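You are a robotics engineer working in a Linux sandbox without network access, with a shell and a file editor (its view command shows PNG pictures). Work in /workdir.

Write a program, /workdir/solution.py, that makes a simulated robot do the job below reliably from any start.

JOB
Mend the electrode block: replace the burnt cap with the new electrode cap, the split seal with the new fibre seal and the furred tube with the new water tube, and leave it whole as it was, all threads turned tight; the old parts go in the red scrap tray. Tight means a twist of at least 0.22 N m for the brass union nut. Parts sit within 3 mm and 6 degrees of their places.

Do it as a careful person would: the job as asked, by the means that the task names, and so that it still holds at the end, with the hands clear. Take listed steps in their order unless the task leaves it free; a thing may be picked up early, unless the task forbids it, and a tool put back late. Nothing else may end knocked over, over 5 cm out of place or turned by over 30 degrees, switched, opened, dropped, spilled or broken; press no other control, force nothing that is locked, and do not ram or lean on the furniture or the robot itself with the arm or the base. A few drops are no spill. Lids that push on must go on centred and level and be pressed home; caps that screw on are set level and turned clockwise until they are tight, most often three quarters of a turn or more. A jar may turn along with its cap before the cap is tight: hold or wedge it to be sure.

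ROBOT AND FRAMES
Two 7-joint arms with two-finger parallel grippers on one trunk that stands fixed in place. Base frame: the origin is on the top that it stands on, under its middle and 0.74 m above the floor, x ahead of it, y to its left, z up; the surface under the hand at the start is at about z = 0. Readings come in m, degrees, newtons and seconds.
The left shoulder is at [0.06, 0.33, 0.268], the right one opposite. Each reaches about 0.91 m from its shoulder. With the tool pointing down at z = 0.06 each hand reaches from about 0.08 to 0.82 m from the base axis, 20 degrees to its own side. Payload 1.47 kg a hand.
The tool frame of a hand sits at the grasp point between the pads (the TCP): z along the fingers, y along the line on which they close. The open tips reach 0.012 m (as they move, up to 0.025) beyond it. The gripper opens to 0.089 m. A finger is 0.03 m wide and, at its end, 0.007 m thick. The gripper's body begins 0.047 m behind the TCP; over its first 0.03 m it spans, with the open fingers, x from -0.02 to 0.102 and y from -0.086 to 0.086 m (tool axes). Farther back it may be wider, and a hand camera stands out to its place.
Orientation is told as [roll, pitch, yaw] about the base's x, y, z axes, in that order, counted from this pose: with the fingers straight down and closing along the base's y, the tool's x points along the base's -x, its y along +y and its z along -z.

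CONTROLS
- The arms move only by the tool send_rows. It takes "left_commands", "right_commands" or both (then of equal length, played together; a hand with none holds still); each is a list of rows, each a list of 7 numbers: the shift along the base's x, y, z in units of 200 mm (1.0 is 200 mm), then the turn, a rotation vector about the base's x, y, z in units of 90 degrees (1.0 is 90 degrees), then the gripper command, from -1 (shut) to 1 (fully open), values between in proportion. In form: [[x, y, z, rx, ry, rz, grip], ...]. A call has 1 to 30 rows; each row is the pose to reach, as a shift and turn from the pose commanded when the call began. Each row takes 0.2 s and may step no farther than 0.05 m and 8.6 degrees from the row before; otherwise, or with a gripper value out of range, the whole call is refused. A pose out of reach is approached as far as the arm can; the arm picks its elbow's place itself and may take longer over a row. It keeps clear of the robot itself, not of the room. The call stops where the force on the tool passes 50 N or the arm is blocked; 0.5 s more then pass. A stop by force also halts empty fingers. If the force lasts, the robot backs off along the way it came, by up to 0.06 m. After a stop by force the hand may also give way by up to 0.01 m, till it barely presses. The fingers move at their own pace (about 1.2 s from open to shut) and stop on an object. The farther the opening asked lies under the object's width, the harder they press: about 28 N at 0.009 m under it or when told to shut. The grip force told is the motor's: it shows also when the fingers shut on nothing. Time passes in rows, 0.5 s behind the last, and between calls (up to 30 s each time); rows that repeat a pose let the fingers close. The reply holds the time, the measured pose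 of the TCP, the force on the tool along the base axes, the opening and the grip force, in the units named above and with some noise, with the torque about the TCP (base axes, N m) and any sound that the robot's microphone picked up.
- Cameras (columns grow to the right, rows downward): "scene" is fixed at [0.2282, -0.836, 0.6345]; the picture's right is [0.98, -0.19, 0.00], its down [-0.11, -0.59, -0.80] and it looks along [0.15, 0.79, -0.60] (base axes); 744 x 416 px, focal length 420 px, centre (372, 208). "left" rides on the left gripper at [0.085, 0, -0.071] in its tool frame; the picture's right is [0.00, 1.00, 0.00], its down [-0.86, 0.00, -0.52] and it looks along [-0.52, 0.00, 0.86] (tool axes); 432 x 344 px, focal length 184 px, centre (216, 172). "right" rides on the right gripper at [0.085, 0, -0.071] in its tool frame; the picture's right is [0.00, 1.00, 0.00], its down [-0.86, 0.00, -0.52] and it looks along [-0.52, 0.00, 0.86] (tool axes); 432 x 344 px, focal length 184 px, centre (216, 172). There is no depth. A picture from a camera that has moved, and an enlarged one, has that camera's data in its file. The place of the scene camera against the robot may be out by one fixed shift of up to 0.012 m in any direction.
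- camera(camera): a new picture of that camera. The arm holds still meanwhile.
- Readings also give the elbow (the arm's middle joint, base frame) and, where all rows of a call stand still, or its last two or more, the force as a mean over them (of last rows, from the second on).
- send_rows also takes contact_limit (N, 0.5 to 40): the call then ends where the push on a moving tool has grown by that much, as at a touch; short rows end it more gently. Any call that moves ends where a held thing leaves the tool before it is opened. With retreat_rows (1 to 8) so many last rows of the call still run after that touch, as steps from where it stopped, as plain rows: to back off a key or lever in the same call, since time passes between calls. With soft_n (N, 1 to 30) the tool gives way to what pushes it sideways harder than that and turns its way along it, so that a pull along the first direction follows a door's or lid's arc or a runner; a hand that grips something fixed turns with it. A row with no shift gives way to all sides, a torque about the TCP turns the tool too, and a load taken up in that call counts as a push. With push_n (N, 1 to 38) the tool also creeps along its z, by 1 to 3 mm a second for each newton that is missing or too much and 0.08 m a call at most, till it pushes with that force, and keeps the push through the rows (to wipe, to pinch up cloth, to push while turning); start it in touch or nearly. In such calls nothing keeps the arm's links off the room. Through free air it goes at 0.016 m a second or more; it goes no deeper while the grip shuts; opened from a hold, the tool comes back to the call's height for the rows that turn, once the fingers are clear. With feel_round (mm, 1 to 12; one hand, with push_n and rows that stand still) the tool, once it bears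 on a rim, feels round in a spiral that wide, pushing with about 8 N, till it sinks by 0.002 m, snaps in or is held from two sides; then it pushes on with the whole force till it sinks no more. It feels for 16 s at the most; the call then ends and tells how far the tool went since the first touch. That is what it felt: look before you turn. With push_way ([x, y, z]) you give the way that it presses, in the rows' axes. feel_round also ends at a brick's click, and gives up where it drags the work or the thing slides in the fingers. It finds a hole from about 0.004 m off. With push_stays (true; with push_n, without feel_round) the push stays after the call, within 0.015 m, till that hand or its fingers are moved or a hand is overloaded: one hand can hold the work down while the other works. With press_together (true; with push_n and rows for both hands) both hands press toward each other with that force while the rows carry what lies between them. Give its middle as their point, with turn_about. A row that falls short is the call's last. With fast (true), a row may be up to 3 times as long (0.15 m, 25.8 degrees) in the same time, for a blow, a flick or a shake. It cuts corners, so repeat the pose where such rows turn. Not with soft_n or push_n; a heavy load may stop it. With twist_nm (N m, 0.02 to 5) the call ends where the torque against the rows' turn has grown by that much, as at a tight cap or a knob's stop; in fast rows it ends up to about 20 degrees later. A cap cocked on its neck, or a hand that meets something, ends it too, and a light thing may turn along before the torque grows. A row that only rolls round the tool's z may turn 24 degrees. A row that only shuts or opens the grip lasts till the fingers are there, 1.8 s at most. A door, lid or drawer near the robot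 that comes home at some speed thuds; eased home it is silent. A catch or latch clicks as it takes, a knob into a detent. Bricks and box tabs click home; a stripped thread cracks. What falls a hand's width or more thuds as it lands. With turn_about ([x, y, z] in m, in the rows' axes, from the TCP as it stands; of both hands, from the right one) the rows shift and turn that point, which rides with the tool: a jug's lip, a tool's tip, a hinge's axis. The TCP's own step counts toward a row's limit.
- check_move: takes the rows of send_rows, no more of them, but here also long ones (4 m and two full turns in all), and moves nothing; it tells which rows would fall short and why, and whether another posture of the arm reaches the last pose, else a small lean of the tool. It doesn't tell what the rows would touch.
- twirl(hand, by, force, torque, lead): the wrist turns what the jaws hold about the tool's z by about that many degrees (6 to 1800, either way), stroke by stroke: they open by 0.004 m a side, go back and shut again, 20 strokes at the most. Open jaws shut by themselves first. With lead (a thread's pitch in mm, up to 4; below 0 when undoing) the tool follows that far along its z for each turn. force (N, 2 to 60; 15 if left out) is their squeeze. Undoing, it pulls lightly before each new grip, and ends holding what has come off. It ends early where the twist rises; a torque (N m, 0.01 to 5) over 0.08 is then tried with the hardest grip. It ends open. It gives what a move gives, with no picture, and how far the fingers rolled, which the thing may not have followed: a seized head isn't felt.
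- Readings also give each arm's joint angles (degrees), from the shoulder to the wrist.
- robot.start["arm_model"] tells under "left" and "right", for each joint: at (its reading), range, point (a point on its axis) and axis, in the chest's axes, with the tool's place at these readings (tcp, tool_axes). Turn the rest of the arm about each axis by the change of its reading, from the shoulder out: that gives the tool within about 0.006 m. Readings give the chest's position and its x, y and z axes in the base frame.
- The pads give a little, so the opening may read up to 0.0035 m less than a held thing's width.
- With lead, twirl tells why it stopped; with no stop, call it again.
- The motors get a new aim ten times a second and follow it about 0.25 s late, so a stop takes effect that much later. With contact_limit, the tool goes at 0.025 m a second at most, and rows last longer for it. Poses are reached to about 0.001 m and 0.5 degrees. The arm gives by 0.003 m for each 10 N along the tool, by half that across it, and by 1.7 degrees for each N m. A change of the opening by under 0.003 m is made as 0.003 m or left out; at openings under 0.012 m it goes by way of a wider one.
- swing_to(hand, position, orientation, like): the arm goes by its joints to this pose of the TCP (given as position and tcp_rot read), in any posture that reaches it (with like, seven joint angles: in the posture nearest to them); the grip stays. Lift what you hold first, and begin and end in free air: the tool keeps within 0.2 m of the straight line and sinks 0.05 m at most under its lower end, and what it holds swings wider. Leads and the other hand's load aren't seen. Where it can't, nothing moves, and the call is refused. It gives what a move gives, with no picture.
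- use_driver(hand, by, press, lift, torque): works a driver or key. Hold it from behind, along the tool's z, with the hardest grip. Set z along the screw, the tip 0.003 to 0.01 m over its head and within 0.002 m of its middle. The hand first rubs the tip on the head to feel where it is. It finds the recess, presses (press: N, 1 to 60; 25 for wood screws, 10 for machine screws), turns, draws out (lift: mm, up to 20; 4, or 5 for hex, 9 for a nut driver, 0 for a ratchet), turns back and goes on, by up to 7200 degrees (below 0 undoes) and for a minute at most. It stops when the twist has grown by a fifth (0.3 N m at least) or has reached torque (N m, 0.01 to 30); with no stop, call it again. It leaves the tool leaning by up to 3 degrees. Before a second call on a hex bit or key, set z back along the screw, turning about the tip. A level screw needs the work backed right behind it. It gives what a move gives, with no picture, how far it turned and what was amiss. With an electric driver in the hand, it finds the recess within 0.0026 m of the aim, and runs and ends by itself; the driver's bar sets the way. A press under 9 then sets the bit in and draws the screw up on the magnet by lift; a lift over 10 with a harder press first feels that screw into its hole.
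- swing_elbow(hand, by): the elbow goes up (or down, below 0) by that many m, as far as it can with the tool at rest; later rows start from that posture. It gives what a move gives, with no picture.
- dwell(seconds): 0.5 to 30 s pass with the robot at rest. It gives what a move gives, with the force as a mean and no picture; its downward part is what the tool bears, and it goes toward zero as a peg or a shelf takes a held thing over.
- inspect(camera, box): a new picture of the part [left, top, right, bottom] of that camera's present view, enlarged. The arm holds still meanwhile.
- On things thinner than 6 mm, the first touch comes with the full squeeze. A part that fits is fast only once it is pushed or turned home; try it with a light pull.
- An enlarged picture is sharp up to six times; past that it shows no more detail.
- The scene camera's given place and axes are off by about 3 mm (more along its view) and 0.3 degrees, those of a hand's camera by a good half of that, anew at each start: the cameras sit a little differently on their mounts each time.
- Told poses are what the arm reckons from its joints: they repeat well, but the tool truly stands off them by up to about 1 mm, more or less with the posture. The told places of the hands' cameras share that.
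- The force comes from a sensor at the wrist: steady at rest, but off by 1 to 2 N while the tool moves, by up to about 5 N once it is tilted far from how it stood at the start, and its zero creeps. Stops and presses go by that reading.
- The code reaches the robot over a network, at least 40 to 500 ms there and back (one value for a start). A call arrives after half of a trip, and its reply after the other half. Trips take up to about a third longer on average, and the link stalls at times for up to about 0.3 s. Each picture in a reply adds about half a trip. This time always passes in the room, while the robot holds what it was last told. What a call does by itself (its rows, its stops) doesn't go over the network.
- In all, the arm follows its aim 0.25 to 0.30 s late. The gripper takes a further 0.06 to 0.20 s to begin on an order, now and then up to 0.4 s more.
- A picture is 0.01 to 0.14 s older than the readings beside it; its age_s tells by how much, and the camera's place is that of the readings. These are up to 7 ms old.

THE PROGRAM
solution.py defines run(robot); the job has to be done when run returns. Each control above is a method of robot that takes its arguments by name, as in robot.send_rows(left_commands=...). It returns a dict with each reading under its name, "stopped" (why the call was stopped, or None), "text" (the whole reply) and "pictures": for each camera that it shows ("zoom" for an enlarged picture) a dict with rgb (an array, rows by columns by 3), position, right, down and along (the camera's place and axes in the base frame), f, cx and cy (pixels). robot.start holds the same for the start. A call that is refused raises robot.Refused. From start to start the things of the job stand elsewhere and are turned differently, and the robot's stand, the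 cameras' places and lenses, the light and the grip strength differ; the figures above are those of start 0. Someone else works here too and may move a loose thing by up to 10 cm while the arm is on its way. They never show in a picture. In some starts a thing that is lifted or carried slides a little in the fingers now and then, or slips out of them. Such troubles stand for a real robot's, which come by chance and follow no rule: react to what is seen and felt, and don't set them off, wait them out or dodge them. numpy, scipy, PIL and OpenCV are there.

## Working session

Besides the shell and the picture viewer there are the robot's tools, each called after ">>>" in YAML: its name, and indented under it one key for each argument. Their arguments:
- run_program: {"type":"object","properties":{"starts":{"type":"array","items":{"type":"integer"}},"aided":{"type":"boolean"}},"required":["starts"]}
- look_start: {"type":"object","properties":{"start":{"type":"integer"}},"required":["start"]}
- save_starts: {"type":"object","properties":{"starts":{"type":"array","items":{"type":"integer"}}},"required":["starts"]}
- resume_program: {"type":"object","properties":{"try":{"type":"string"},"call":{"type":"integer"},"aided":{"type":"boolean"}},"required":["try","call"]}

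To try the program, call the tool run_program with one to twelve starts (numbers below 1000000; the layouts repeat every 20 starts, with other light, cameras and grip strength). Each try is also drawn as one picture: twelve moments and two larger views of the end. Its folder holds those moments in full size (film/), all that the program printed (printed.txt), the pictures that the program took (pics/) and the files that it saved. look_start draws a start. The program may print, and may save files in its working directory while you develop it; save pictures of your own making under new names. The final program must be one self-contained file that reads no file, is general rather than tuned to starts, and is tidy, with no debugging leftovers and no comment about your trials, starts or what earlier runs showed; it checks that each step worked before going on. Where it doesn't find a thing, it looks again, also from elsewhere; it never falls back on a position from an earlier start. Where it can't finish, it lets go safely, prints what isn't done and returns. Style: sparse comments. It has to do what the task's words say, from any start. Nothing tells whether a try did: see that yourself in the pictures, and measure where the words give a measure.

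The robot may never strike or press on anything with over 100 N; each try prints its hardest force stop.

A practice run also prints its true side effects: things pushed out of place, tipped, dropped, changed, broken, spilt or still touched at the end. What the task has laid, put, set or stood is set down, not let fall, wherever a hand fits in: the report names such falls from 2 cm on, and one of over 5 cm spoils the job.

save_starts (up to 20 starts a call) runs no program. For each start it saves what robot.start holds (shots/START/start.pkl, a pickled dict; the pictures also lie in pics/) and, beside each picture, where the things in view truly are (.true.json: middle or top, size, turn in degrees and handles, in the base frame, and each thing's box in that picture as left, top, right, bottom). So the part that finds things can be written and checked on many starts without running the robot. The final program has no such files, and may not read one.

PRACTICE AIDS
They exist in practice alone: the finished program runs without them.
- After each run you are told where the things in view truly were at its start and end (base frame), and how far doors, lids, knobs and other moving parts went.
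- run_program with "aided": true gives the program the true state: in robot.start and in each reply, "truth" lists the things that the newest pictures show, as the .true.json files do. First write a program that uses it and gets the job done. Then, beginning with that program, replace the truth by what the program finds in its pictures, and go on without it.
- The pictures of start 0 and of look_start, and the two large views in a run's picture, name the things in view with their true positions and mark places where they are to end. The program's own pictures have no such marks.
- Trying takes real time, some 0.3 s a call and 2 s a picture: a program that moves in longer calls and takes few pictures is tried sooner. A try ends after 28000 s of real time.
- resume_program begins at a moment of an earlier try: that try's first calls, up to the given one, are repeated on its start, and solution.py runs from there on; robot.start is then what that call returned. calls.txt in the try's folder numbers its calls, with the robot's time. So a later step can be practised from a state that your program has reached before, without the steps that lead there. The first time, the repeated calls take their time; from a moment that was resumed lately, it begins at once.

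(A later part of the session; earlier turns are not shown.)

```bash
cd /workdir && cat src/p4_job.py
```

```text
LOOKOUTS = [(20, 0.30, 135, 15), (-35, 0.34, -135, 10), (-55, 0.46, -135, 8), (-20, 0.44, -135, 8),
            (-65, 0.30, 0, 0), (-10, 0.30, 0, 0), (45, 0.30, 0, 0)]
STROKE = 300


class Worker:
    """Finding, taking and placing things, with one arm at a time."""

    def __init__(self, robot):
        self.left, self.right = Arm(robot, "left"), Arm(robot, "right")
        self.arm, self.bench, self.views = self.right, None, []

    def swing(self, azimuth, radius, wrist, pitch=0.0, z=0.36):
        arm = self.arm
        if arm.p[2] < 0.2:
            arm.move(at_height(arm.aloft(arm.p), 0.21))
        p = at_height(arm.shoulder + radius * heading(arm.sign * azimuth), z)
        arm.swing(p, attitude(arm.yaw(p, wrist), pitch))

    def park(self):
        self.swing(70, 0.28, -120, z=0.3)

    def use(self, arm):
        if arm is not self.arm or arm.twisted() and not arm.held:
            self.park()
        self.arm = arm
        return arm

    def look_round(self, arms, lookouts=LOOKOUTS):
        for arm in arms:
            for lookout in lookouts:
                self.use(arm)
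                self.swing(*lookout)
                self.views.insert(0, arm.look())
                yield self.views[0]

    def seek(self, find, name, views, arms):
        """The first find in these views, or else in new ones from all round."""
        for view in chain(list(views), self.look_round(arms)):
            for found in find(view):
                return found
        raise Trouble(f"the {name} was not found")

    def overlook(self, point, radius=None):
        arm = self.arm
        reach = arm.radius(point)
        reach, wrist = (max(reach + 0.05, 0.23), 0) if reach < 0.3 else (min(reach - 0.05, 0.62), -135)
        p = at_height(arm.shoulder + reach * heading(arm.azimuth(point)), 0.22)
        arm.travel(p, attitude(arm.yaw(p, wrist)))
        return arm.look(point, radius) if radius else arm.look()

    def survey(self):
        both = (self.left, self.right)
        list(self.look_round(both, LOOKOUTS[:2]))
        sockets = self.seek(find_sockets, "electrode block", self.views, both)
        holes, small_holes = self.seek(find_board, "parts board", self.views, both)
        self.bench = Bench(sockets, holes, small_holes, self.seek(find_tray, "scrap tray", self.views, both[::-1]))
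        log('bench', sockets[0] * 1000, holes[0] * 1000, small_holes[0] * 1000, self.bench.tray.middle * 1000)  # dev

    def calibrate(self, index):
        """Learns how the hand's camera sits by viewing one electrode from opposite sides and two heights."""
        arm, socket = self.arm, self.bench.sockets[index]
        sightings = []
        arm.opening = 0.06
        arm.travel(at_height(socket, 0.24), attitude(arm.yaw(socket, 90)))
        for wrist, z in ((90, 0.24), (-90, 0.24), (-90, 0.165), (90, 0.165)):
            arm.move(at_height(socket, z)) if abs(arm.p[2] - z) > 0.01 else arm.roll_to(wrist)
            view = arm.look(socket + UP * 0.09, 0.05)
            mount = freedoms(-0.002 * arm.R.T, -0.004 * arm.R.T, view.eye)
            sightings.append(Sighting(ELECTRODE, view, socket, UP, np.vstack([freedoms(np.diag([0.01, 0.01, 0.0003])), mount])))
        start = np.mean([search(s, 0.014, 2) for s in sightings], axis=0)
        amounts, quality = refine(sightings, start, (0.0012, 0.0012, 0.0008, 0.0005, 0.0003, 0.00018, 0.00012))
        log('calibrate', arm.side, socket * 1000 + amounts[:3] * [10, 10, .3], amounts[3:6] * 2, amounts[6:] * 0.23, round(quality, 2))  # dev
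        if quality < 0.35:
            raise Trouble("the electrodes could not be measured")
        arm.mount = arm.mount + amounts[3:] * np.repeat([0.002, 0.004], 3)
        self.bench.sockets += amounts[:3] * [0.01, 0.01, 0]

    def stance(self, point, grasp=(np.zeros(3), -UP), wish=lambda R: 0.0):
        """The attitude with most room in which a part held like this stands upright at the point."""
        arm = self.arm
        foot, up = grasp

        def cost(wrist):
            R = arm.lean(point) @ attitude(arm.yaw(point, wrist)) @ aligning(up, -UP)
            if arm.held:
                R = aligning(R @ up, UP) @ R
            return self.bench.crowding(point - R @ foot, R, arm.opening) + wish(R) + abs(wrist + 120) / 1000, wrist, R
        widest = 30 if arm.radius(point) < NEAR - 0.005 else 135
        return min(map(cost, range(-widest, widest + 1, 5)))[2]

    def hover(self, tips, width, wish=lambda R: 0.0):
        """Holds the open hand a little short of where its fingertips are to go."""
        arm = self.arm
        arm.opening = width + 0.016
        R = self.stance(tips, (UP * tip_reach(width), -UP), wish)
        arm.travel(tips - R[:, 2] * (tip_reach(width) + 0.06), R)
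        return R

    def picture(self, shape, origin, axis, margin):
        return self.arm.look(origin + axis * (shape.low + shape.high) / 2, shape.radius + 0.35 * (shape.high - shape.low) + margin)

    def locate(self, shape, views, origin, span=0.008, floor=-1.0, lift=0.0003):
        """Fits an upright shape near the origin."""
        sightings = [Sighting(shape, view, origin, UP, freedoms(np.diag([0.01, 0.01, lift])), floor) for view in views]
        amounts, quality = refine(sightings, np.mean([search(s, span, 2) for s in sightings], axis=0))
        log('locate', self.arm.side, sightings[0].pose(amounts)[0] * 1000, 'off', (sightings[0].pose(amounts)[0] - origin) * 1000, 'q', round(quality, 2))  # dev
        return Fit(*sightings[0].pose(amounts), quality)

    def measure_socket(self, index):
        """Views from opposite sides cancel the errors of height."""
        arm, socket = self.arm, self.bench.sockets[index]
        arm.opening = 0.054
        arm.travel(at_height(socket, 0.165), attitude(arm.yaw(socket, 90)))
        views = [self.picture(ELECTRODE, socket, UP, 0.006)]
        arm.roll_to(-90)
        fit = self.locate(ELECTRODE, views + [self.picture(ELECTRODE, socket, UP, 0.006)], socket, lift=0.001)
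        if fit.quality < 0.3:
            raise Trouble("an electrode could not be measured")
        socket[:] = fit.origin

    def confirm(self, part, origin):
        """Looks closely for the part near the origin; gives the attitude in which to grip it, or None."""
        bench = self.bench
        floor = bench.level(origin)
        across = bench.inward if floor == BAR_TOP else np.zeros(3)
        for _ in range(2):
            R = self.hover(origin + UP * part.kind.grip, part.width, lambda R: 20 * (R[:, 1] @ across) ** 2)
            view = self.picture(part.shape, origin, UP, 0.012)
            fit = self.locate(part.shape, [view], origin, floor=floor - 0.001)
            body = part.shape.body(fit.origin, fit.axis)
            log('   colour', part.name, round(view.share(part.colour, body[body[:, 2] > floor]), 2))  # dev
            if fit.quality < 0.4 or view.share(part.colour, body[body[:, 2] > floor]) < 0.5:
                return None
            off, origin = apart(fit.origin, origin), fit.origin
            if off < 0.005:
                part.origin, part.axis = fit.origin, fit.axis
                return R

    def leads(self, part, arm):
        """Where the part may be: its known places first, then whatever looks like it in ever more pictures."""
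        yield from part.places
        last = part.origin if part.origin is not None else (part.places or [None])[0]
        for view in chain(list(self.views) if last is None else [], [None], self.look_round((self.left, self.right))):
            if view is None and last is None:
                continue
            for last in self.bench.patches(view or self.overlook(last), part):
                self.use(arm)
                yield from (p for p in self.bench.patches(self.overlook(last, 0.06), part) if apart(p, last) < 0.03)

    def fetch(self, part, arm):
        """Finds the part, wherever it is by now, and takes it up."""
        self.bench.loose.discard(part)
        for origin in self.leads(part, arm):
            self.use(arm)
            R = self.confirm(part, origin)
            if R is not None:
                part.places = [part.origin]
                return self.grip(part, R)
        raise Trouble(f"the {part.name} was not found")

    def grip(self, part, R):
        arm, kind = self.arm, part.kind
        way = R[:, 2]
        p = part.origin + part.axis * kind.grip - way * tip_reach(part.width)
        clear = p - way * (part.shape.high - kind.grip + 0.008)
        arm.move(clear, R)
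        if arm.move(p, R, step=0.005, contact_limit=6):
            raise Trouble(f"the fingers met something at the {part.name}")
        arm.settle(p, R, within=0.0006)
        arm.jaws(kind.squeeze)
        log('grip', part.name, arm.width, arm.squeeze)  # dev
        if arm.squeeze < 4 or not -0.004 < arm.width - part.width < 0.0015:
            arm.jaws(part.width + 0.016)
            raise Trouble(f"the {part.name} was not between the fingers")
        arm.held = part
        arm.grasp = arm.R.T @ (part.origin - arm.p) * [1, 0, 1], unit(arm.R.T @ part.axis * [1, 0, 1])
        arm.move(arm.p + UP * 0.02, step=0.005)

    def regard(self):
        """Measures how the held part sits in the fingers; it may have slid down or swung."""
        arm, part = self.arm, self.arm.held
        origin, axis = self.underside(), arm.R @ arm.grasp[1]
        view = self.picture(part.shape, origin - UP * 0.004, axis, 0.01)
        x, y, z = arm.R.T
        fits = []
        for slid, loose in ((0, 0.0005), (0.004, 0.0005), (0.008, 0.0005), (0.012, 0.0005), (0, 0.004), (0.006, 0.004)):
            ways = freedoms([0.003 * UP, loose * x, 0.0005 * y], [0.05 * y, 0.01 * x], arm.p + 0.016 * z)
            sighting = Sighting(part.shape, view, origin - UP * slid, axis, ways[[0, 3, 1, 2, 4]])
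            amounts, quality = refine([sighting], search(sighting, 0.003, 2 if loose < 0.001 else 3))
            fits.append(Fit(*sighting.pose(amounts), quality - 0.05 * (slid > 0) - 0.08 * (loose > 0.001)))
        fit = max(fits, key=lambda fit: fit.quality)
        log('regard', part.name, 'was', arm.grasp[0] * 1000, np.degrees(arm.grasp[1][:2]), 'seen', arm.R.T @ (fit.origin - arm.p) * 1000, np.degrees(arm.R.T @ fit.axis)[:2], 'q', np.array([f.quality for f in fits]))  # dev
        if np.linalg.norm(fit.origin - origin) > 0.0025 or fit.quality < 0.45: log('NOTE', 'slid', part.name, arm.R.T @ (fit.origin - origin) * 1000, np.degrees(arm.R.T @ fit.axis)[:2], round(fit.quality, 2))  # dev
        if fit.quality > 0.35:
            arm.grasp = arm.R.T @ (fit.origin - arm.p), arm.R.T @ fit.axis

    def underside(self):
        return self.arm.p + self.arm.R @ self.arm.grasp[0]

    def carry(self, point, height):
        """Brings the held part upright to that height over the point."""
        arm = self.arm
        R = self.stance(point, arm.grasp)
        arm.travel(point + UP * height - R @ arm.grasp[0], R)

    def let_go(self, place):
        arm, part = self.arm, self.arm.held
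        part.origin, part.axis, part.places = place, UP, [place]
        arm.held = None
        arm.jaws(part.width + 0.012)

    def insert(self, seat, entry, slack=0.003):
        """Lowers the held part into its seat; where it catches, it is eased in, then felt in, then looked at anew."""
        arm, part = self.arm, self.arm.held
        part.places.append(seat)
        aids = [] if part.kind is SEAL else [dict(force=6, rows=2, feel_round=4)]
        if part.kind not in (SEAL, TUBE):
            aids.insert(0, dict(force=8, soft_n=1))
        for _ in range(3):
            self.carry(seat, entry + 0.014)
            self.regard()
            R = aligning(arm.R @ arm.grasp[1], UP) @ arm.R
            arm.settle(seat + UP * entry, R, arm.grasp[0])
            arm.feel(-UP * (entry + 0.004), 2.5)
            for aid in [None] + aids:
                if aid:
                    arm.press(**aid)
                log('insert', part.name, aid, (self.underside() - seat) * 1000)  # dev
                if self.underside()[2] - seat[2] < slack:
                    return self.let_go(seat)
            arm.move(arm.p + UP * (seat[2] + entry + 0.005 - self.underside()[2]), step=0.005)
        raise Trouble(f"the {part.name} did not go in")

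    def lower(self, spot):
        arm = self.arm
        self.carry(spot, 0.022)
        touched = arm.feel(-UP * 0.028, 2.5, step=0.004)
        if abs(self.underside()[2] - spot[2]) > 0.0025: log('NOTE', 'lowered', arm.held.name, touched, (self.underside() - spot) * 1000)  # dev
        log('lower', arm.held.name, touched, (self.underside() - spot) * 1000)  # dev

    def set_aside(self):
        part, spot = self.arm.held, self.bench.table_spot([self.arm], self.arm.p)
        self.lower(spot)
        self.let_go(spot)
        self.bench.loose.add(part)

    def persist(self, step, tries=3):
        for left in reversed(range(tries)):
            try:
                return step()
            except Trouble as trouble:
                if not left:
                    raise
                print(f"Trying again: {trouble}.")

    def transfer(self, part, arm, deliver):
        """Takes the part and delivers it; one that is lost on the way is found again."""
        def attempt():
            try:
                if self.arm.held is not part:
                    self.fetch(part, arm)
                deliver()
            except Slipped:
                part.origin = self.underside()
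                part.places = [place for place in part.places if apart(place, part.origin) < 0.03]
                log('SLIP', part.name, part.origin * 1000, self.arm.stop, self.arm.width, self.arm.squeeze)  # dev
                self.arm.look()  # dev
                self.overlook(part.origin)  # dev
                raise
        self.persist(attempt, 5)


class Job(Worker):
    def __init__(self, robot):
        super().__init__(robot)
        self.todo = ["burnt cap", "split seal", "furred tube"]
        self.rack, self.opened = None, None

    def scrap(self):
        """Sets the held part down in the tray, which may have been moved."""
        arm, bench = self.arm, self.bench
        bench.tray = self.seek(find_tray, "scrap tray", [self.overlook(bench.tray.middle)], [arm])
        part, spot = arm.held, bench.tray_spot(arm)
        self.lower(spot)
        before = spot + 0.024 * np.array([heading(bearing(arm.R[:, 0]) + a) for a in range(-50, 51, 5)])
        red = arm.look().share(SHADED_RED, before)
        log('red', red, spot * 1000)  # dev
        if red < 0.5:
            raise Trouble("the scrap tray has moved")
        self.let_go(spot)
        bench.loose.add(part)

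    def seated(self, part, seat, slack):
        return self.confirm(part, seat) is not None and apart(part.origin, seat) < slack

    def fit_cap(self, seat):
        arm, cap = self.arm, self.arm.held
        arm.sounds.clear()
        self.insert(seat, CAP.entry, 0.004)
        top = seat + UP * (CAP.shape.high + tip_reach(0))
        arm.travel(top + UP * 0.012, arm.R)
        arm.jaws(0)
        for force in (22, 30):
            arm.press(force, 16, soft_n=2)
            log('press', arm.force, (arm.p - top) * 1000)  # dev
            arm.move(arm.p + UP * 0.02)
            if any("snap" in sound for sound in arm.sounds):
                break
        else:
            raise Trouble("the cap did not snap on")
        if not self.seated(cap, seat, 0.002):
            raise Trouble("the cap is not on its shank")

    def change_cap(self):
        bench = self.bench
        index = int(np.argmax([sum(view.share(BURNT, CAP.shape.body(socket + UP * CAP.seat, UP)) for view in self.views)
                               for socket in bench.sockets]))
        self.use(self.right)
        self.persist(lambda: self.calibrate(index))
        self.transfer(Part("burnt cap", CAP, BURNT, [bench.sockets[index] + UP * CAP.seat]), self.right, self.scrap)
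        self.use(self.left)
        self.persist(lambda: self.calibrate(index + 1 if index < 3 else 2))
        self.persist(lambda: self.measure_socket(index))
        self.transfer(Part("new cap", CAP, COPPER), self.left, lambda: self.fit_cap(bench.sockets[index] + UP * CAP.seat))
        self.todo.remove("burnt cap")

    def grip(self, part, R):
        socket = min(self.bench.sockets, key=lambda socket: apart(socket, part.origin))
        if part.kind is NUT and apart(socket, part.origin) < 0.006:
            return self.unscrew(part, socket)
        super().grip(part, R)

    def unscrew(self, nut, socket):
        arm, depth = self.arm, NUT.grip + tip_reach(NUT.width)
        p = socket + UP * (NUT.seat + depth)
        arm.move(at_height(p, 0.12))
        arm.roll_to(-STROKE / 2)
        if arm.move(p, step=0.005, contact_limit=6):
            raise Trouble("the fingers met something at the nut")
        for stroke in range(8):
            arm.settle(at_height(p, arm.p[2]), attitude(angles(arm.R)[0]), within=0.0012 if stroke else 0.0005)
            arm.roll(STROKE, rise=THREAD_PITCH * STROKE / 360, opening=0)
            log('undo', stroke, arm.force, arm.torque, arm.width, arm.joints)  # dev
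            here = arm.p
            if stroke >= 3 and not arm.feel(UP * 0.007, 4, step=0.002):
                arm.held, arm.grasp = nut, (UP * depth, -UP)
                nut.places = [socket + UP * (NUT.seat + THREAD_LENGTH)]
                return
            if stroke >= 3:
                arm.move(here)
            arm.roll_to(-STROKE / 2, opening=0.048)
        raise Trouble("the nut did not come off")

    def tighten(self, socket):
        arm = self.arm
        p = socket + UP * (NUT.seat + NUT.grip + tip_reach(NUT.width) + 0.002)
        for stroke in range(8):
            arm.roll_to(STROKE / 2, opening=0.048)
            arm.settle(p, attitude(angles(arm.R)[0]), within=0.0008)
            rest = arm.torque[2]
            arm.jaws(0.0335)
            stopped = arm.roll(-STROKE, rise=-THREAD_PITCH * STROKE / 360, twist_nm=0.08)
            log('screw', stroke, stopped, arm.joints[6], arm.force, arm.torque, arm.width, arm.squeeze)  # dev
            if stopped:
                arm.jaws(0)
                twists = [0.0, 0.0]
                while len(twists) < 20 and arm.joints[6] > -168 and min(twists[-2:]) < 0.3:
                    arm.roll(-2)
                    twists.append(arm.torque[2] - rest)
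                    if len(twists) > 5 and max(twists) < 0.07:
                        break
                log('twists', np.array(twists))  # dev
                if np.sort(twists)[-2] > 0.26:
                    return arm.jaws(0.05)
        arm.jaws(0.05)
        raise Trouble("the nut did not get tight")

    def fit_nut(self, socket):
        nut, seat = self.arm.held, socket + UP * NUT.seat
        self.insert(seat + UP * THREAD_LENGTH, NUT.entry)
        nut.places.append(seat)
        self.tighten(socket)
        if not self.seated(nut, seat, 0.002):
            raise Trouble("the nut is not down on its seat")

    def find_rack(self, near):
        """The floor of an empty big hole in the parts board, in which a shank can wait."""
        hole = min(self.bench.holes, key=lambda hole: apart(hole, near))
        self.hover(hole + UP * 0.02, 0.02)
        fit = self.locate(HOLE, [self.picture(HOLE, hole, UP, 0.012)], hole)
        if fit.quality < 0.3:
            raise Trouble("the parts board could not be measured")
        return at_height(fit.origin, HOLE_FLOOR)

    def service(self, index):
        """Opens a socket, renews what is worn in it and closes it again."""
        arm, bench = self.use(self.left), self.bench
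        socket = bench.sockets[index]
        if self.rack is None:
            self.rack = self.persist(lambda: self.find_rack(socket))
        self.persist(lambda: self.measure_socket(index))
        nut = Part("nut", NUT, BRASS, [socket + UP * NUT.seat])
        shank = Part("shank", SHANK, COPPER, [socket + UP * SHANK.seat])
        seal = Part("seal", SEAL, BLUE, [socket + UP * SEAL.seat])
        tube = Part("tube", TUBE, STEEL, [socket + UP * TUBE.seat])
        self.opened = index
        self.transfer(nut, arm, self.set_aside)
        self.transfer(shank, arm, lambda: self.insert(self.rack, 0.017, 0.005))
        bench.loose.add(shank)
        self.use(self.right)
        self.persist(lambda: self.hover(seal.places[0], SEAL.width))
        view = self.arm.look(socket + UP * 0.07, 0.03)
        for part, name, colour, spares in ((seal, "split seal", BROWN, []),
                                           (tube, "furred tube", OLIVE, [at_height(h, HOLE_FLOOR) for h in bench.small_holes])):
            seat = socket + UP * part.kind.seat
            body = part.shape.body(seat, UP)
            body = body[body[:, 2] > SEAL.seat + 0.008 * (part is tube)]
            log('worn?', name, view.share(colour, body), view.share(part.colour, body))  # dev
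            if name in self.todo and view.share(colour, body) > view.share(part.colour, body):
                self.transfer(Part(name, part.kind, colour, [seat]), self.right, self.scrap)
                part.places = spares
                self.transfer(part, arm, lambda: self.insert(seat, part.kind.entry, 0.004))
                self.todo.remove(name)
        self.use(arm)
        for part in (tube, seal):
            seat = socket + UP * part.kind.seat
            for _ in range(3):
                if self.seated(part, seat, 0.0014 if part is seal else 0.003):
                    break
                self.transfer(part, arm, lambda: self.insert(seat, part.kind.entry, 0.004))
        self.transfer(shank, arm, lambda: self.insert(socket + UP * SHANK.seat, SHANK.entry))
        self.transfer(nut, arm, lambda: self.fit_nut(socket))
        self.opened = None

    def mend(self):
        self.survey()
        self.change_cap()
        for index in (1, 2, 3, 0):
            if self.todo:
                self.service(index)
        if self.todo:
            raise Trouble("no worn part was found")

    def stop_safely(self):
        for step in (self.set_aside if self.arm.held else None, self.park):
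            try:
                step and step()
            except Trouble as trouble:
                print(f"While stopping: {trouble}.")


def run(robot):
    job = Job(robot)
    try:
        job.mend()
    except Trouble as trouble:
        print(f"Stopped: {trouble}.")
        print("Not replaced:", ", ".join(job.todo) or "nothing")
    job.stop_safely()
```

```bash
cd /workdir && cat src/p2_fit.py src/p2_shapes.py src/p3_find.py src/dev_hook.py build.sh
```

```text
class Shape:
    """A turned part, or a stack of them, given by counter-clockwise outlines of (radius, height) corners in mm.

    A corner with a third entry draws no edge of its own. Screens only hide what is behind them.
    """
    CELL = 0.0001

    def __init__(self, outlines, screens=()):
        self.rings = np.array([c for o in outlines for c in o if len(c) == 2 and c[0] > 0]) / 1000
        solids = [np.array([c[:2] for c in o], float) for o in (*outlines, *screens)]
        walls = []
        for outline in solids[:len(outlines)]:
            for a, b in zip(outline, outline[1:]):
                count = round(np.linalg.norm(b - a) / 0.8) or 1
                if b[1] > a[1]:
                    walls += [[*(a + (b - a) * (k + 0.5) / count) / 1000, *unit(b - a)[::-1] * [1, -1]] for k in range(count)]
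        self.walls = np.reshape(walls, (-1, 4))
        corners = np.vstack(solids) / 1000
        self.low, self.high, self.radius = corners[:, 1].min(), corners[:, 1].max(), corners[:, 0].max()
        solid = np.zeros((int((self.high - self.low) / self.CELL) + 9, int(self.radius / self.CELL) + 5), np.uint8)
        for s in solids:
            cv2.fillPoly(solid, [np.round((s / 1000 - [0, self.low]) / self.CELL + [0, 4]).astype(np.int32)], 1)
        self.solid = cv2.erode(solid, np.ones((5, 5), np.uint8)).astype(bool)
        cloud = np.random.default_rng(0).uniform([-self.radius, -self.radius, self.low], [self.radius, self.radius, self.high], (1500, 3))
        self.cloud = cloud[self.inside(cloud)]

    def body(self, origin, axis):
        """Points all through the part."""
        return origin + self.cloud @ aligning(UP, axis + [1e-6, 0, 0]).T

    def inside(self, local):
        column = np.hypot(local[..., 0], local[..., 1]) / self.CELL
        row = (local[..., 2] - self.low) / self.CELL + 4
        return self.solid[np.clip(np.round(row).astype(int), 0, len(self.solid) - 1),
                          np.clip(np.round(column).astype(int), 0, self.solid.shape[1] - 1)]

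    def contour(self, origin, axis, eye):
        """The edge points that can be seen from the eye, each with the normal of its plane of sight."""
        across = eye - origin - (eye - origin) @ axis * axis + 1e-9 * np.cross(axis, [0.6, 0.8, 0.0])
        frame = np.array([unit(across), np.cross(axis, unit(across)), axis])
        eye = frame @ (eye - origin)
        points, normals = [], []
        for r, h in self.rings:
            a = np.linspace(0, 2 * np.pi, max(24, int(2 * np.pi * r / 0.0008)), endpoint=False)
            ring = np.c_[r * np.cos(a), r * np.sin(a), np.full_like(a, h)]
            points.append(ring)
            normals.append(unit(np.cross(np.c_[-np.sin(a), np.cos(a), 0 * a], eye - ring)))
        r, h, outward, upward = self.walls.T
        cosine = (r - upward / outward * (eye[2] - h)) / eye[0]
        r, h, outward, upward, cosine = (v[np.abs(cosine) < 1] for v in (r, h, outward, upward, cosine))
        for side in (-1, 1):
            out = np.c_[cosine, side * np.sqrt(1 - cosine ** 2), 0 * r]
            points.append(out * r[:, None] + np.outer(h, UP))
            normals.append(out * outward[:, None] + np.outer(upward, UP))
        points, normals = np.vstack(points), np.vstack(normals)
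        ray = points[:, None] + unit(eye - points)[:, None] * np.geomspace(0.0003, 0.09, 70)[:, None]
        seen = ~self.inside(ray).any(axis=1)
        return origin + points[seen] @ frame, normals[seen] @ frame


class View:
    """A picture with its camera; that of a hand also knows where the fingers are."""

    def __init__(self, picture, arm=None, white=None):
        self.rgb = picture["rgb"]
        self.eye = np.array(picture["position"], float)
        self.axes = Rotation.from_matrix(np.array([picture[k] for k in ("right", "down", "along")])).as_matrix()
        self.f, self.centre = picture["f"], np.array([picture["cx"], picture["cy"]]) - 0.5
        self.hand = arm and (arm.p, arm.R, arm.width)
        if arm:
            self.eye = self.eye + arm.R @ arm.mount[:3]
            self.axes = self.axes @ turned(arm.R @ arm.mount[3:]).T
        self.smooth = cv2.GaussianBlur(self.rgb.astype(np.float32), (0, 0), 0.7)
        self.white = self.table_colour() if white is None else white
        self.hsv = cv2.cvtColor(self.smooth / self.white, cv2.COLOR_RGB2HSV)
        self.tones = self.smooth @ np.array([[0.33, 1.0, 0.45], [0.33, -1.0, 0.45], [0.33, 0.0, -0.9]], np.float32)

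    def table_colour(self):
        upper = self.smooth[:len(self.smooth) * 3 // 5].reshape(-1, 3)
        grey = (np.ptp(upper, axis=1) < 0.3 * upper.max(axis=1)) & (upper.max(axis=1) > 50)
        return np.median(upper[grey], axis=0)

    def project(self, points):
        local = (points - self.eye) @ self.axes.T
        return self.centre + self.f * local[..., :2] / np.maximum(local[..., 2:], 1e-4)

    def ground(self, pixels, z):
        """Where the rays through these pixels meet the level plane at z."""
        rays = ((pixels - self.centre) / self.f) @ self.axes[:2] + self.axes[2]
        return self.eye + rays * ((z - self.eye[2]) / np.minimum(rays[..., 2:], -1e-3))

    def shows(self, points, margin=3):
        pixels = self.project(points)
        shown = np.all((pixels > margin) & (pixels < np.array(self.rgb.shape[1::-1]) - 1 - margin), axis=-1)
        if self.hand:
            p, R, width = self.hand
            local, eye = (points - p) @ R, (self.eye - p) @ R
            for x in (0.015, 0.008, 0.0, -0.015):
                share = (x - eye[0]) / np.minimum(local[..., 0] - eye[0], -1e-6)
                y, z = (eye[k] + share * (local[..., k] - eye[k]) for k in (1, 2))
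                back = tip_reach(width) - z
                shown &= ~((share < 0.985) & (back > 0) & (np.abs(y) > width / 2 + 0.0002)
                           & (np.abs(y) < width / 2 + 0.009 + 0.75 * back))
            shown &= (local[..., 2] - eye[2]) > 0.3 * (eye[0] - local[..., 0])
        return shown

    def sample(self, image, pixels):
        pixels = pixels.astype(np.float32)
        return cv2.remap(image, pixels[..., 0], pixels[..., 1], cv2.INTER_LINEAR, borderMode=cv2.BORDER_REPLICATE)

    def colours(self, points):
        columns, rows = np.clip(np.round(self.project(points)).astype(int), 0, np.array(self.rgb.shape[1::-1]) - 1).T
        return self.hsv[rows, columns]

    def share(self, colour, points):
        """How many of the points that can be seen have this colour."""
        points = points[self.shows(points)]
        return colour(self.colours(points)).mean() if len(points) else 0.0

    def blobs(self, mask, z):
        """The patches of a mask that lie wholly in the picture, laid onto the level plane at z."""
        found = []
        for outline in cv2.findContours(mask.astype(np.uint8), cv2.RETR_EXTERNAL, cv2.CHAIN_APPROX_NONE)[0]:
            outline = outline[:, 0]
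            if outline.min() < 1 or np.any(outline.max(axis=0) > np.array(mask.shape[::-1]) - 2):
                continue
            ground = self.ground(outline, z)
            middle, (a, b), angle = cv2.minAreaRect(ground[:, :2].astype(np.float32))
            pixel = (ground[0] - self.eye) @ self.axes[2] / self.f
            if apart(middle, self.eye) < 1.6 * (self.eye[2] - z):
                found.append(Blob(at_height(middle, z), max(a, b) + pixel, min(a, b) + pixel, angle + 90 * (a < b)))
        return found

    def edges(self, points, normals, offsets):
        """How strong an edge lies at each offset along each point's normal, from 0 to 1."""
        along = unit(np.cross(normals, points - self.eye))
        lines = points[:, None] + normals[:, None] * offsets[:, None]
        pixel = np.linalg.norm(points.mean(axis=0) - self.eye) / self.f
        profile = np.mean([self.sample(self.tones, self.project(lines + along[:, None] * s * pixel))
                           for s in (-2.4, -1.2, 0, 1.2, 2.4)], axis=0)
        pitch = (offsets[1] - offsets[0]) / pixel
        slope = ndimage.gaussian_filter1d(profile, max(0.8 / pitch, 0.6), axis=1, order=1, mode="nearest") / pitch
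        light = ndimage.uniform_filter1d(profile[..., 0], 31, axis=1, mode="nearest")
        return np.linalg.norm(slope, axis=2) / (light + 14)


def freedoms(shifts=(), turns=(), pivot=(0, 0, 0)):
    """Ways in which a thing may be off, each as large as is likely: rows of a shift and a turn about the origin."""
    return np.array([np.r_[s, 0, 0, 0] for s in shifts] + [np.r_[np.cross(pivot, t), t] for t in turns])


class Sighting:
    """A shape as it is expected in a view; what lies under the floor is hidden."""
    STEP = 0.00008

    def __init__(self, shape, view, origin, axis, ways, floor=-1.0):
        self.shape, self.view, self.origin, self.axis, self.ways, self.floor = shape, view, origin, axis, ways, floor

    def pose(self, amounts):
        shift, turn = np.split(amounts @ self.ways, 2)
        return self.origin + shift + np.cross(turn, self.origin), turned(turn) @ self.axis

    def measure(self, amounts, reach):
        """Edge strengths across the expected contour, and how the contour moves with the amounts."""
        points, normals = self.shape.contour(*self.pose(amounts), self.view.eye)
        shown = self.view.shows(points) & (points[:, 2] > self.floor)
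        points, normals = points[shown], normals[shown]
        if len(points) < 20:
            raise Trouble("a part is out of view")
        offsets = np.arange(-reach, reach + 1e-6, self.STEP)
        return self.view.edges(points, normals, offsets), offsets, np.c_[normals, np.cross(points, normals)] @ self.ways.T


def search(sighting, span, count):
    """The amounts, within the span and for the first so many ways, at which most edges are met."""
    amounts = np.zeros(len(sighting.ways))
    strength, offsets, moves = sighting.measure(amounts, span * np.sqrt(count) + 0.001)
    sizes = np.abs(moves[:, :count]).max(axis=0)
    strength = strength / (strength + 0.05)
    steps = np.arange(-span, span + 1e-6, max(0.0003, span / (40 if count < 3 else 12)))
    strength = ndimage.gaussian_filter1d(ndimage.maximum_filter1d(strength, 3, axis=1), 2, axis=1)
    grid = np.stack(np.meshgrid(*[steps] * count), axis=-1).reshape(-1, count) / sizes
    index = np.round((grid @ moves[:, :count].T - offsets[0]) / Sighting.STEP).astype(int)
    scores = strength[np.arange(len(moves)), np.clip(index, 0, len(offsets) - 1)].mean(axis=1)
    amounts[:count] = grid[np.argmax(scores)]
    return amounts


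def refine(sightings, amounts, blurs=(0.0005, 0.0003, 0.00018, 0.00012)):
    """Pulls the contours onto the nearest edges; also gives the share of the contour that lies on edges."""
    for blur in blurs:
        strength, offsets, moves = zip(*(s.measure(amounts, 0.0016) for s in sightings))
        strength, offsets, moves = np.vstack(strength), offsets[0], np.vstack(moves)
        before, here, after = strength[:, :-2], strength[:, 1:-1], strength[:, 2:]
        peaks = (here > before) & (here >= after)
        places = offsets[1:-1] + Sighting.STEP * peaks * (before - after) / np.minimum(2 * (before + after - 2 * here), -1e-9)
        worth = peaks * here ** 2 / (here ** 2 + 0.035 ** 2)
        change = np.zeros_like(amounts)
        for _ in range(12):
            weights = worth * np.exp(-0.5 * ((places - (moves @ change)[:, None]) / blur) ** 2)
            weights /= weights.sum(axis=1, keepdims=True) + 0.3
            trust = weights.sum(axis=1)
            noise = (4 * blur) ** 2
            change = np.linalg.solve((moves.T * trust) @ moves / noise + np.eye(len(amounts)),
                                     moves.T @ (weights * places).sum(axis=1) / noise - amounts)
        amounts = amounts + change
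    return amounts, float(np.mean(trust > 0.4))


def raised(outline, height):
    return [(c[0], c[1] + height, *c[2:]) for c in outline]


DOME = [(2.7 + 7.05 * np.cos(a), 13 + 9 * np.sin(a), 0) for a in np.radians(np.arange(0, 91, 2))]
CAP_OUTLINE = [(7, 0), (10, 0), (10, 8.8, 0), (9.75, 9), *DOME, (0, 22), (0, 9), (7, 9, 0)]
SHANK_OUTLINE = [(6, 0), (8.6, 0, 0), (9.4, 0.8), (9.4, 18, 0), (13.2, 18, 0), (14, 18.8), (14, 21.2), (13.2, 22),
                 (10, 22), (10, 57.2), (9.2, 58, 0), (0, 58), (0, 40), (6, 40, 0)]
NUT_OUTLINE = [(16.2, 0), (19, 0), (19, 16, 0), (18.6, 22), (11.8, 22), (10.8, 20.8), (10.8, 17), (16.2, 17, 0)]
SEAL_OUTLINE = [(11.2, 0), (14.2, 0), (15, 0.8), (15, 3.2), (14.2, 4), (11.2, 4), (10.3, 3.1), (10.3, 0.9)]
TUBE_OUTLINE = [(2.5, 0), (4, 0), (4, 52), (2.5, 52)]

# Grip is where the fingertips end over the underside, seat the underside's height in the block, and entry
# the height over the seat at which the part is still clear.
Kind = namedtuple("Kind", "shape width grip squeeze seat entry")
CAP = Kind(Shape([CAP_OUTLINE]), 0.02, 0.002, 0.0, 0.106, 0.012)
SHANK = Kind(Shape([SHANK_OUTLINE, raised(CAP_OUTLINE, 58)]), 0.02, 0.0346, 0.0, 0.048, 0.037)
NUT = Kind(Shape([NUT_OUTLINE]), 0.038, 0.008, 0.0, 0.054, 0.07)
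SEAL = Kind(Shape([SEAL_OUTLINE]), 0.03, -0.001, 0.025, 0.062, 0.023)
TUBE = Kind(Shape([TUBE_OUTLINE]), 0.008, 0.038, 0.0, 0.03, 0.038)
THREAD_LENGTH, THREAD_PITCH = 0.0065, 0.002

HOLE = Shape([[(11, 0, 0), (10.25, 0), (10.25, -1, 0)]], screens=[[(10.25, 0), (10.25, -1), (14, -1), (14, 0)]])
ELECTRODE = Shape([raised(NUT_OUTLINE, 54), raised(SHANK_OUTLINE, 48), raised(CAP_OUTLINE, 106)],
                  screens=[[(0, 46), (15, 46), (15, 66), (0, 66)]])


class Colour(namedtuple("Colour", "hue spread saturation value")):
    """A range of colours, with the table taken as white."""

    def __call__(self, hsv):
        hue, saturation, value = np.moveaxis(hsv, -1, 0)
        return ((np.abs(wrap(hue - self.hue)) <= self.spread) & (self.saturation[0] <= saturation)
                & (saturation <= self.saturation[1]) & (self.value[0] <= value) & (value <= self.value[1]))


COPPER = Colour(20, 8, (0.36, 1), (0.45, 9))
BRASS = Colour(39, 8, (0.55, 1), (0.35, 9))
RED = Colour(0, 9, (0.5, 1), (0.4, 9))
SHADED_RED = RED._replace(value=(0.12, 9))
BLUE = Colour(220, 15, (0.3, 1), (0.25, 9))
BURNT = Colour(15, 25, (0.12, 0.6), (0.05, 0.6))
BROWN = Colour(15, 11, (0.24, 0.62), (0.22, 0.78))
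OLIVE = Colour(40, 13, (0.28, 0.68), (0.15, 0.78))
STEEL = Colour(0, 180, (0, 0.22), (0.3, 9))

SOCKET_PITCH, HOLE_PITCH = 0.07, 0.06
BOARD_TOP, BAR_TOP, HOLE_FLOOR, TRAY_RIM, TRAY_FLOOR = 0.018, 0.026, 0.006, 0.036, 0.004
TRAY_SIZE = 0.162, 0.122


def rows_of_four(points, pitch, slack):
    """Evenly spaced rows among the points, each from left to right."""
    for a, b in combinations(sorted(points, key=lambda p: -p[1]), 2):
        if abs(apart(a, b) - 3 * pitch) < 1.5 * slack:
            row = np.array([min(points, key=lambda p: apart(p, a + (b - a) * t)) for t in np.arange(4) / 3])
            even = row.mean(axis=0) + np.outer(np.arange(4) - 1.5, unit(b - a)) * pitch
            if np.abs(row - even).max() < slack:
                yield even


def find_sockets(view):
    nuts = [b.middle for b in view.blobs(BRASS(view.hsv), 0.069) if 0.026 < b.length < 0.07 and b.width > 0.012]
    for row in rows_of_four(nuts, SOCKET_PITCH, 0.01):
        if np.sum(COPPER(view.colours(row + UP * 0.03))) >= 3:
            yield row * [1, 1, 0]


def shade(view):
    """The brightness of each pixel against that of its surroundings."""
    grey = view.tones[..., 0]
    return grey / (cv2.medianBlur(grey.astype(np.uint8), 31) + 1.0)


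def find_board(view):
    """The parts board's row of big holes, and its small holes with the least empty one first."""
    shades = shade(view)
    holes = [b.middle for b in view.blobs((shades < 0.66) & (view.hsv[..., 1] < 0.35), BOARD_TOP)
             if 0.015 < b.width and b.length < 0.028]
    darkest = ndimage.minimum_filter(shades, 3)
    for row in rows_of_four(holes, HOLE_PITCH, 0.004):
        inward = np.cross(UP, row[1] - row[0])
        sides = [(view.sample(darkest, view.project(small)[None])[0], small) for small in (row + inward, row - inward)]
        dark, small = min(sides, key=lambda side: np.sort(side[0])[1])
        if np.sort(dark)[1] < 0.8 and view.shows(small).all():
            yield row, small[np.argsort(-dark)]


def find_tray(view):
    red = cv2.morphologyEx(RED(view.hsv).astype(np.uint8), cv2.MORPH_CLOSE, np.ones((3, 3)))
    for blob in view.blobs(red, TRAY_RIM - 0.004):
        if -0.012 < blob.length - TRAY_SIZE[0] < 0.035 and -0.012 < blob.width - TRAY_SIZE[1] < 0.035:
            yield blob


class Part:
    """Its origin is the middle of its underside; places are where it is expected to stand."""

    def __init__(self, name, kind, colour, places=()):
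        self.name, self.kind, self.colour, self.places = name, kind, colour, list(places)
        self.shape, self.width = kind.shape, kind.width
        self.origin, self.axis = None, UP

    def middle(self):
        return self.origin + self.axis * self.shape.high / 2


class Bench:
    """What stands on the table, as rounded boxes: middle, heading, half length, half width, rounding and top."""

    def __init__(self, sockets, holes, small_holes, tray):
        self.sockets, self.holes, self.small_holes, self.tray = sockets, holes, small_holes, tray
        self.inward = unit(small_holes.mean(axis=0) - holes.mean(axis=0))
        self.loose = set()

    def floors(self):
        block, row, inward = self.sockets.mean(axis=0), bearing(self.sockets[0] - self.sockets[3]), bearing(self.inward)
        return [(block - 0.008 * heading(row - 90), row, 0.163, 0.054, 0, 0.012), (block, row, 0.137, 0.03, 0, 0.046),
                (self.holes.mean(axis=0) + 0.09 * self.inward, inward, 0.125, 0.12, 0, BOARD_TOP),
                (self.tray.middle, self.tray.heading, TRAY_SIZE[0] / 2, TRAY_SIZE[1] / 2, 0, TRAY_FLOOR),
                *((hole + 0.18 * self.inward, inward, 0.012, 0.002, 0.012, BAR_TOP) for hole in self.holes),
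                *((socket, 0, 0, 0, 0.015, SEAL.seat) for socket in self.sockets)]

    def obstacles(self):
        block, row = self.sockets.mean(axis=0), bearing(self.sockets[0] - self.sockets[3])
        solids = [(block + 0.04 * heading(row - 90), row, 0.08, 0.022, 0, 0.04),
                  (np.zeros(3), 0, 0, 0, 0.03, 1.0), (np.zeros(3), 0, 0, 0, 0.06, 0.05)]
        solids += [(socket, 0, 0, 0, *size) for socket in self.sockets for size in ((0.019, 0.076), (0.01, 0.128))]
        for k in range(4):
            along = self.tray.heading + 90 * k
            solids.append((self.tray.middle + heading(along) * TRAY_SIZE[k % 2] / 2, along + 90,
                           TRAY_SIZE[1 - k % 2] / 2, 0, 0.003, TRAY_RIM))
        return solids + [(p.origin, 0, 0, 0, p.shape.radius, p.origin[2] + p.shape.high) for p in self.loose]

    @staticmethod
    def aside(points, solid):
        middle, along, length, width, rounding, _ = solid
        local = np.abs((points - middle) @ np.transpose([heading(along), heading(along + 90)]))
        return np.maximum(np.linalg.norm(np.maximum(local - [length, width], 0), axis=-1) - rounding, 0)

    def level(self, point):
        """The height of what a thing would rest on here."""
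        return max([0.0] + [floor[5] for floor in self.floors() if self.aside(point, floor) == 0])

    def distances(self, points):
        """From each point to each solid."""
        return np.stack([np.hypot(self.aside(points, solid), np.maximum(points[..., 2] - solid[5], 0))
                         for solid in self.floors() + self.obstacles()], axis=-1)

    def crowding(self, p, R, opening):
        """How close the hand comes to things, the table and the signs that lean at the back."""
        tip, side = tip_reach(opening), opening / 2
        balls = np.array([(x, y * s, z, r) for s in (-1, 1) for x, y, z, r in (
            (-0.01, side + 0.004, tip - 0.005, 0.005), (0.01, side + 0.004, tip - 0.005, 0.005),
            (0, side + 0.008, tip - 0.028, 0.012), (0, side + 0.016, -0.025, 0.018), (0, side + 0.02, -0.06, 0.024),
            (0, 0.02, -0.095, 0.04), (0.08, 0.006, -0.071, 0.025), (0, 0, -0.16, 0.05), (0, 0, -0.25, 0.055))])
        middles = p + balls[:, :3] @ R.T
        back = max(self.sockets[:, 0].max() + 0.11, p[0] + 0.035) + 0.4 * middles[:, 2] - middles[:, 0]
        room = np.c_[self.distances(middles), back, middles[:, 2]] - balls[:, 3:]
        return np.sum(np.maximum(0.02 - room, 0) ** 2) / 0.02 ** 2

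    def roomiest(self, spots, solids, room, arms, near):
        """The spot closest to near that has so much room and lies within easy reach of the arms."""
        cost = np.hypot(*(spots - near)[:, :2].T) + 20 * np.maximum(room - np.min([self.aside(spots, s) for s in solids], axis=0), 0)
        for arm in arms:
            cost += 15 * np.maximum(np.abs(np.hypot(*(spots - arm.shoulder)[:, :2].T) - 0.425) - 0.225, 0)
        return spots[np.argmin(cost)]

    def table_spot(self, arms, near):
        x, y = np.meshgrid(np.arange(0.15, self.sockets[:, 0].min() - 0.08, 0.01), np.arange(-0.3, 0.3, 0.01))
        return self.roomiest(np.c_[x.ravel(), y.ravel(), 0 * x.ravel()], self.floors() + self.obstacles(), 0.055, arms, near)

    def tray_spot(self, arm):
        middle, along = at_height(self.tray.middle, TRAY_FLOOR), self.tray.heading
        spots = np.array([middle + heading(along) * a + heading(along + 90) * b
                          for a in np.linspace(-0.05, 0.05, 21) for b in np.linspace(-0.03, 0.03, 13)])
        return self.roomiest(spots, self.obstacles(), 0.034, [arm], middle + heading(arm.azimuth(middle)) * 0.1)

    def patches(self, view, part):
        """Where something of the part's colour and size lies in the open, the nearest to the robot first."""
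        found = []
        for z in {0.0, *(floor[5] for floor in self.floors())}:
            for blob in view.blobs(part.colour(view.hsv), z + part.shape.high / 2):
                sight = blob.middle + np.outer(np.linspace(0.025, 0.3, 40), unit(view.eye - blob.middle))
                if (0.75 < blob.width / part.width < 1.45 and blob.length < 1.6 * part.width + part.shape.high
                        and self.level(blob.middle) == z and blob.middle[0] < self.sockets[:, 0].max() + 0.24
                        and self.distances(sight).min() > 0.002):
                    found.append(at_height(blob.middle, z))
        return sorted(found, key=lambda p: p[0])


import pickle, sys
np.set_printoptions(precision=2, suppress=True, linewidth=200)
DEV = dict(n=0, truth=None, clock=0, calls=0)
_look, _read = Arm.look, Arm.read
def look(self, point=None, radius=0.03):
    v = _look(self, point, radius)
    name = sys._getframe(1).f_code.co_name
    if name.startswith('<') or name == 'picture': name = sys._getframe(2).f_code.co_name
    r = DEV['reply']; pic = r['pictures']['zoom' if point is not None else self.side]
    pickle.dump(dict(pic, name=name, side=self.side, p=self.p, R=self.R, width=self.width, truth=r.get('truth'), P=point, joints=self.joints,
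                     mount=self.mount, white=v.white, held=self.held and self.held.name, grasp=self.grasp, call=DEV['calls']), open(f"{DEV['n']:03d}_{name}.pkl", 'wb'))
    DEV['n'] += 1; DEV['truth'] = r.get('truth')
    return v
Arm.look = look
def log(*a):
    line = ' '.join(map(str, (f"[{DEV['clock']:.0f}s c{DEV['calls']} p{DEV['n'] - 1}]", *a)))
    open('log.txt', 'a').write(line + '\n')
    if a[0] in ('SLIP', 'NOTE') or DEV.get('loud'): print(line[:260])
class Spy:
    def __init__(self, robot): self.r, self.start, self.Refused = robot, robot.start, robot.Refused
    def __getattr__(self, name):
        def call(**k):
            DEV['calls'] += 1
            r = DEV['reply'] = getattr(self.r, name)(**k)
            DEV['clock'] = r.get('clock', DEV['clock'])
            extra = [l[:200] for l in r['text'].split('\n') if l.startswith('heard') or 'short' in l or 'left the tool' in l or 'blocked' in l]
            if extra: log(name, extra)
            return r
        return call
_run = run
def run(robot):
    if 'arm_model' not in robot.start: robot.start['arm_model'] = pickle.load(open('/workdir/shots/0/start.pkl', 'rb'))['arm_model']
    DEV['start'] = robot.start
    _run(Spy(robot))
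#!/bin/sh
# build.sh [dev]: joins the parts into solution.py
cd /workdir
if [ "$1" = dev ]; then cat src/p1_arm.py src/p2_fit.py src/p2_shapes.py src/p3_find.py src/p4_job.py $2 src/dev_hook.py > solution.py
else cat src/p1_arm.py src/p2_fit.py src/p2_shapes.py src/p3_find.py src/p4_job.py | grep -v '# dev$' > solution.py; fi
python -m pyflakes solution.py 2>/dev/null || python -m py_compile solution.py
```

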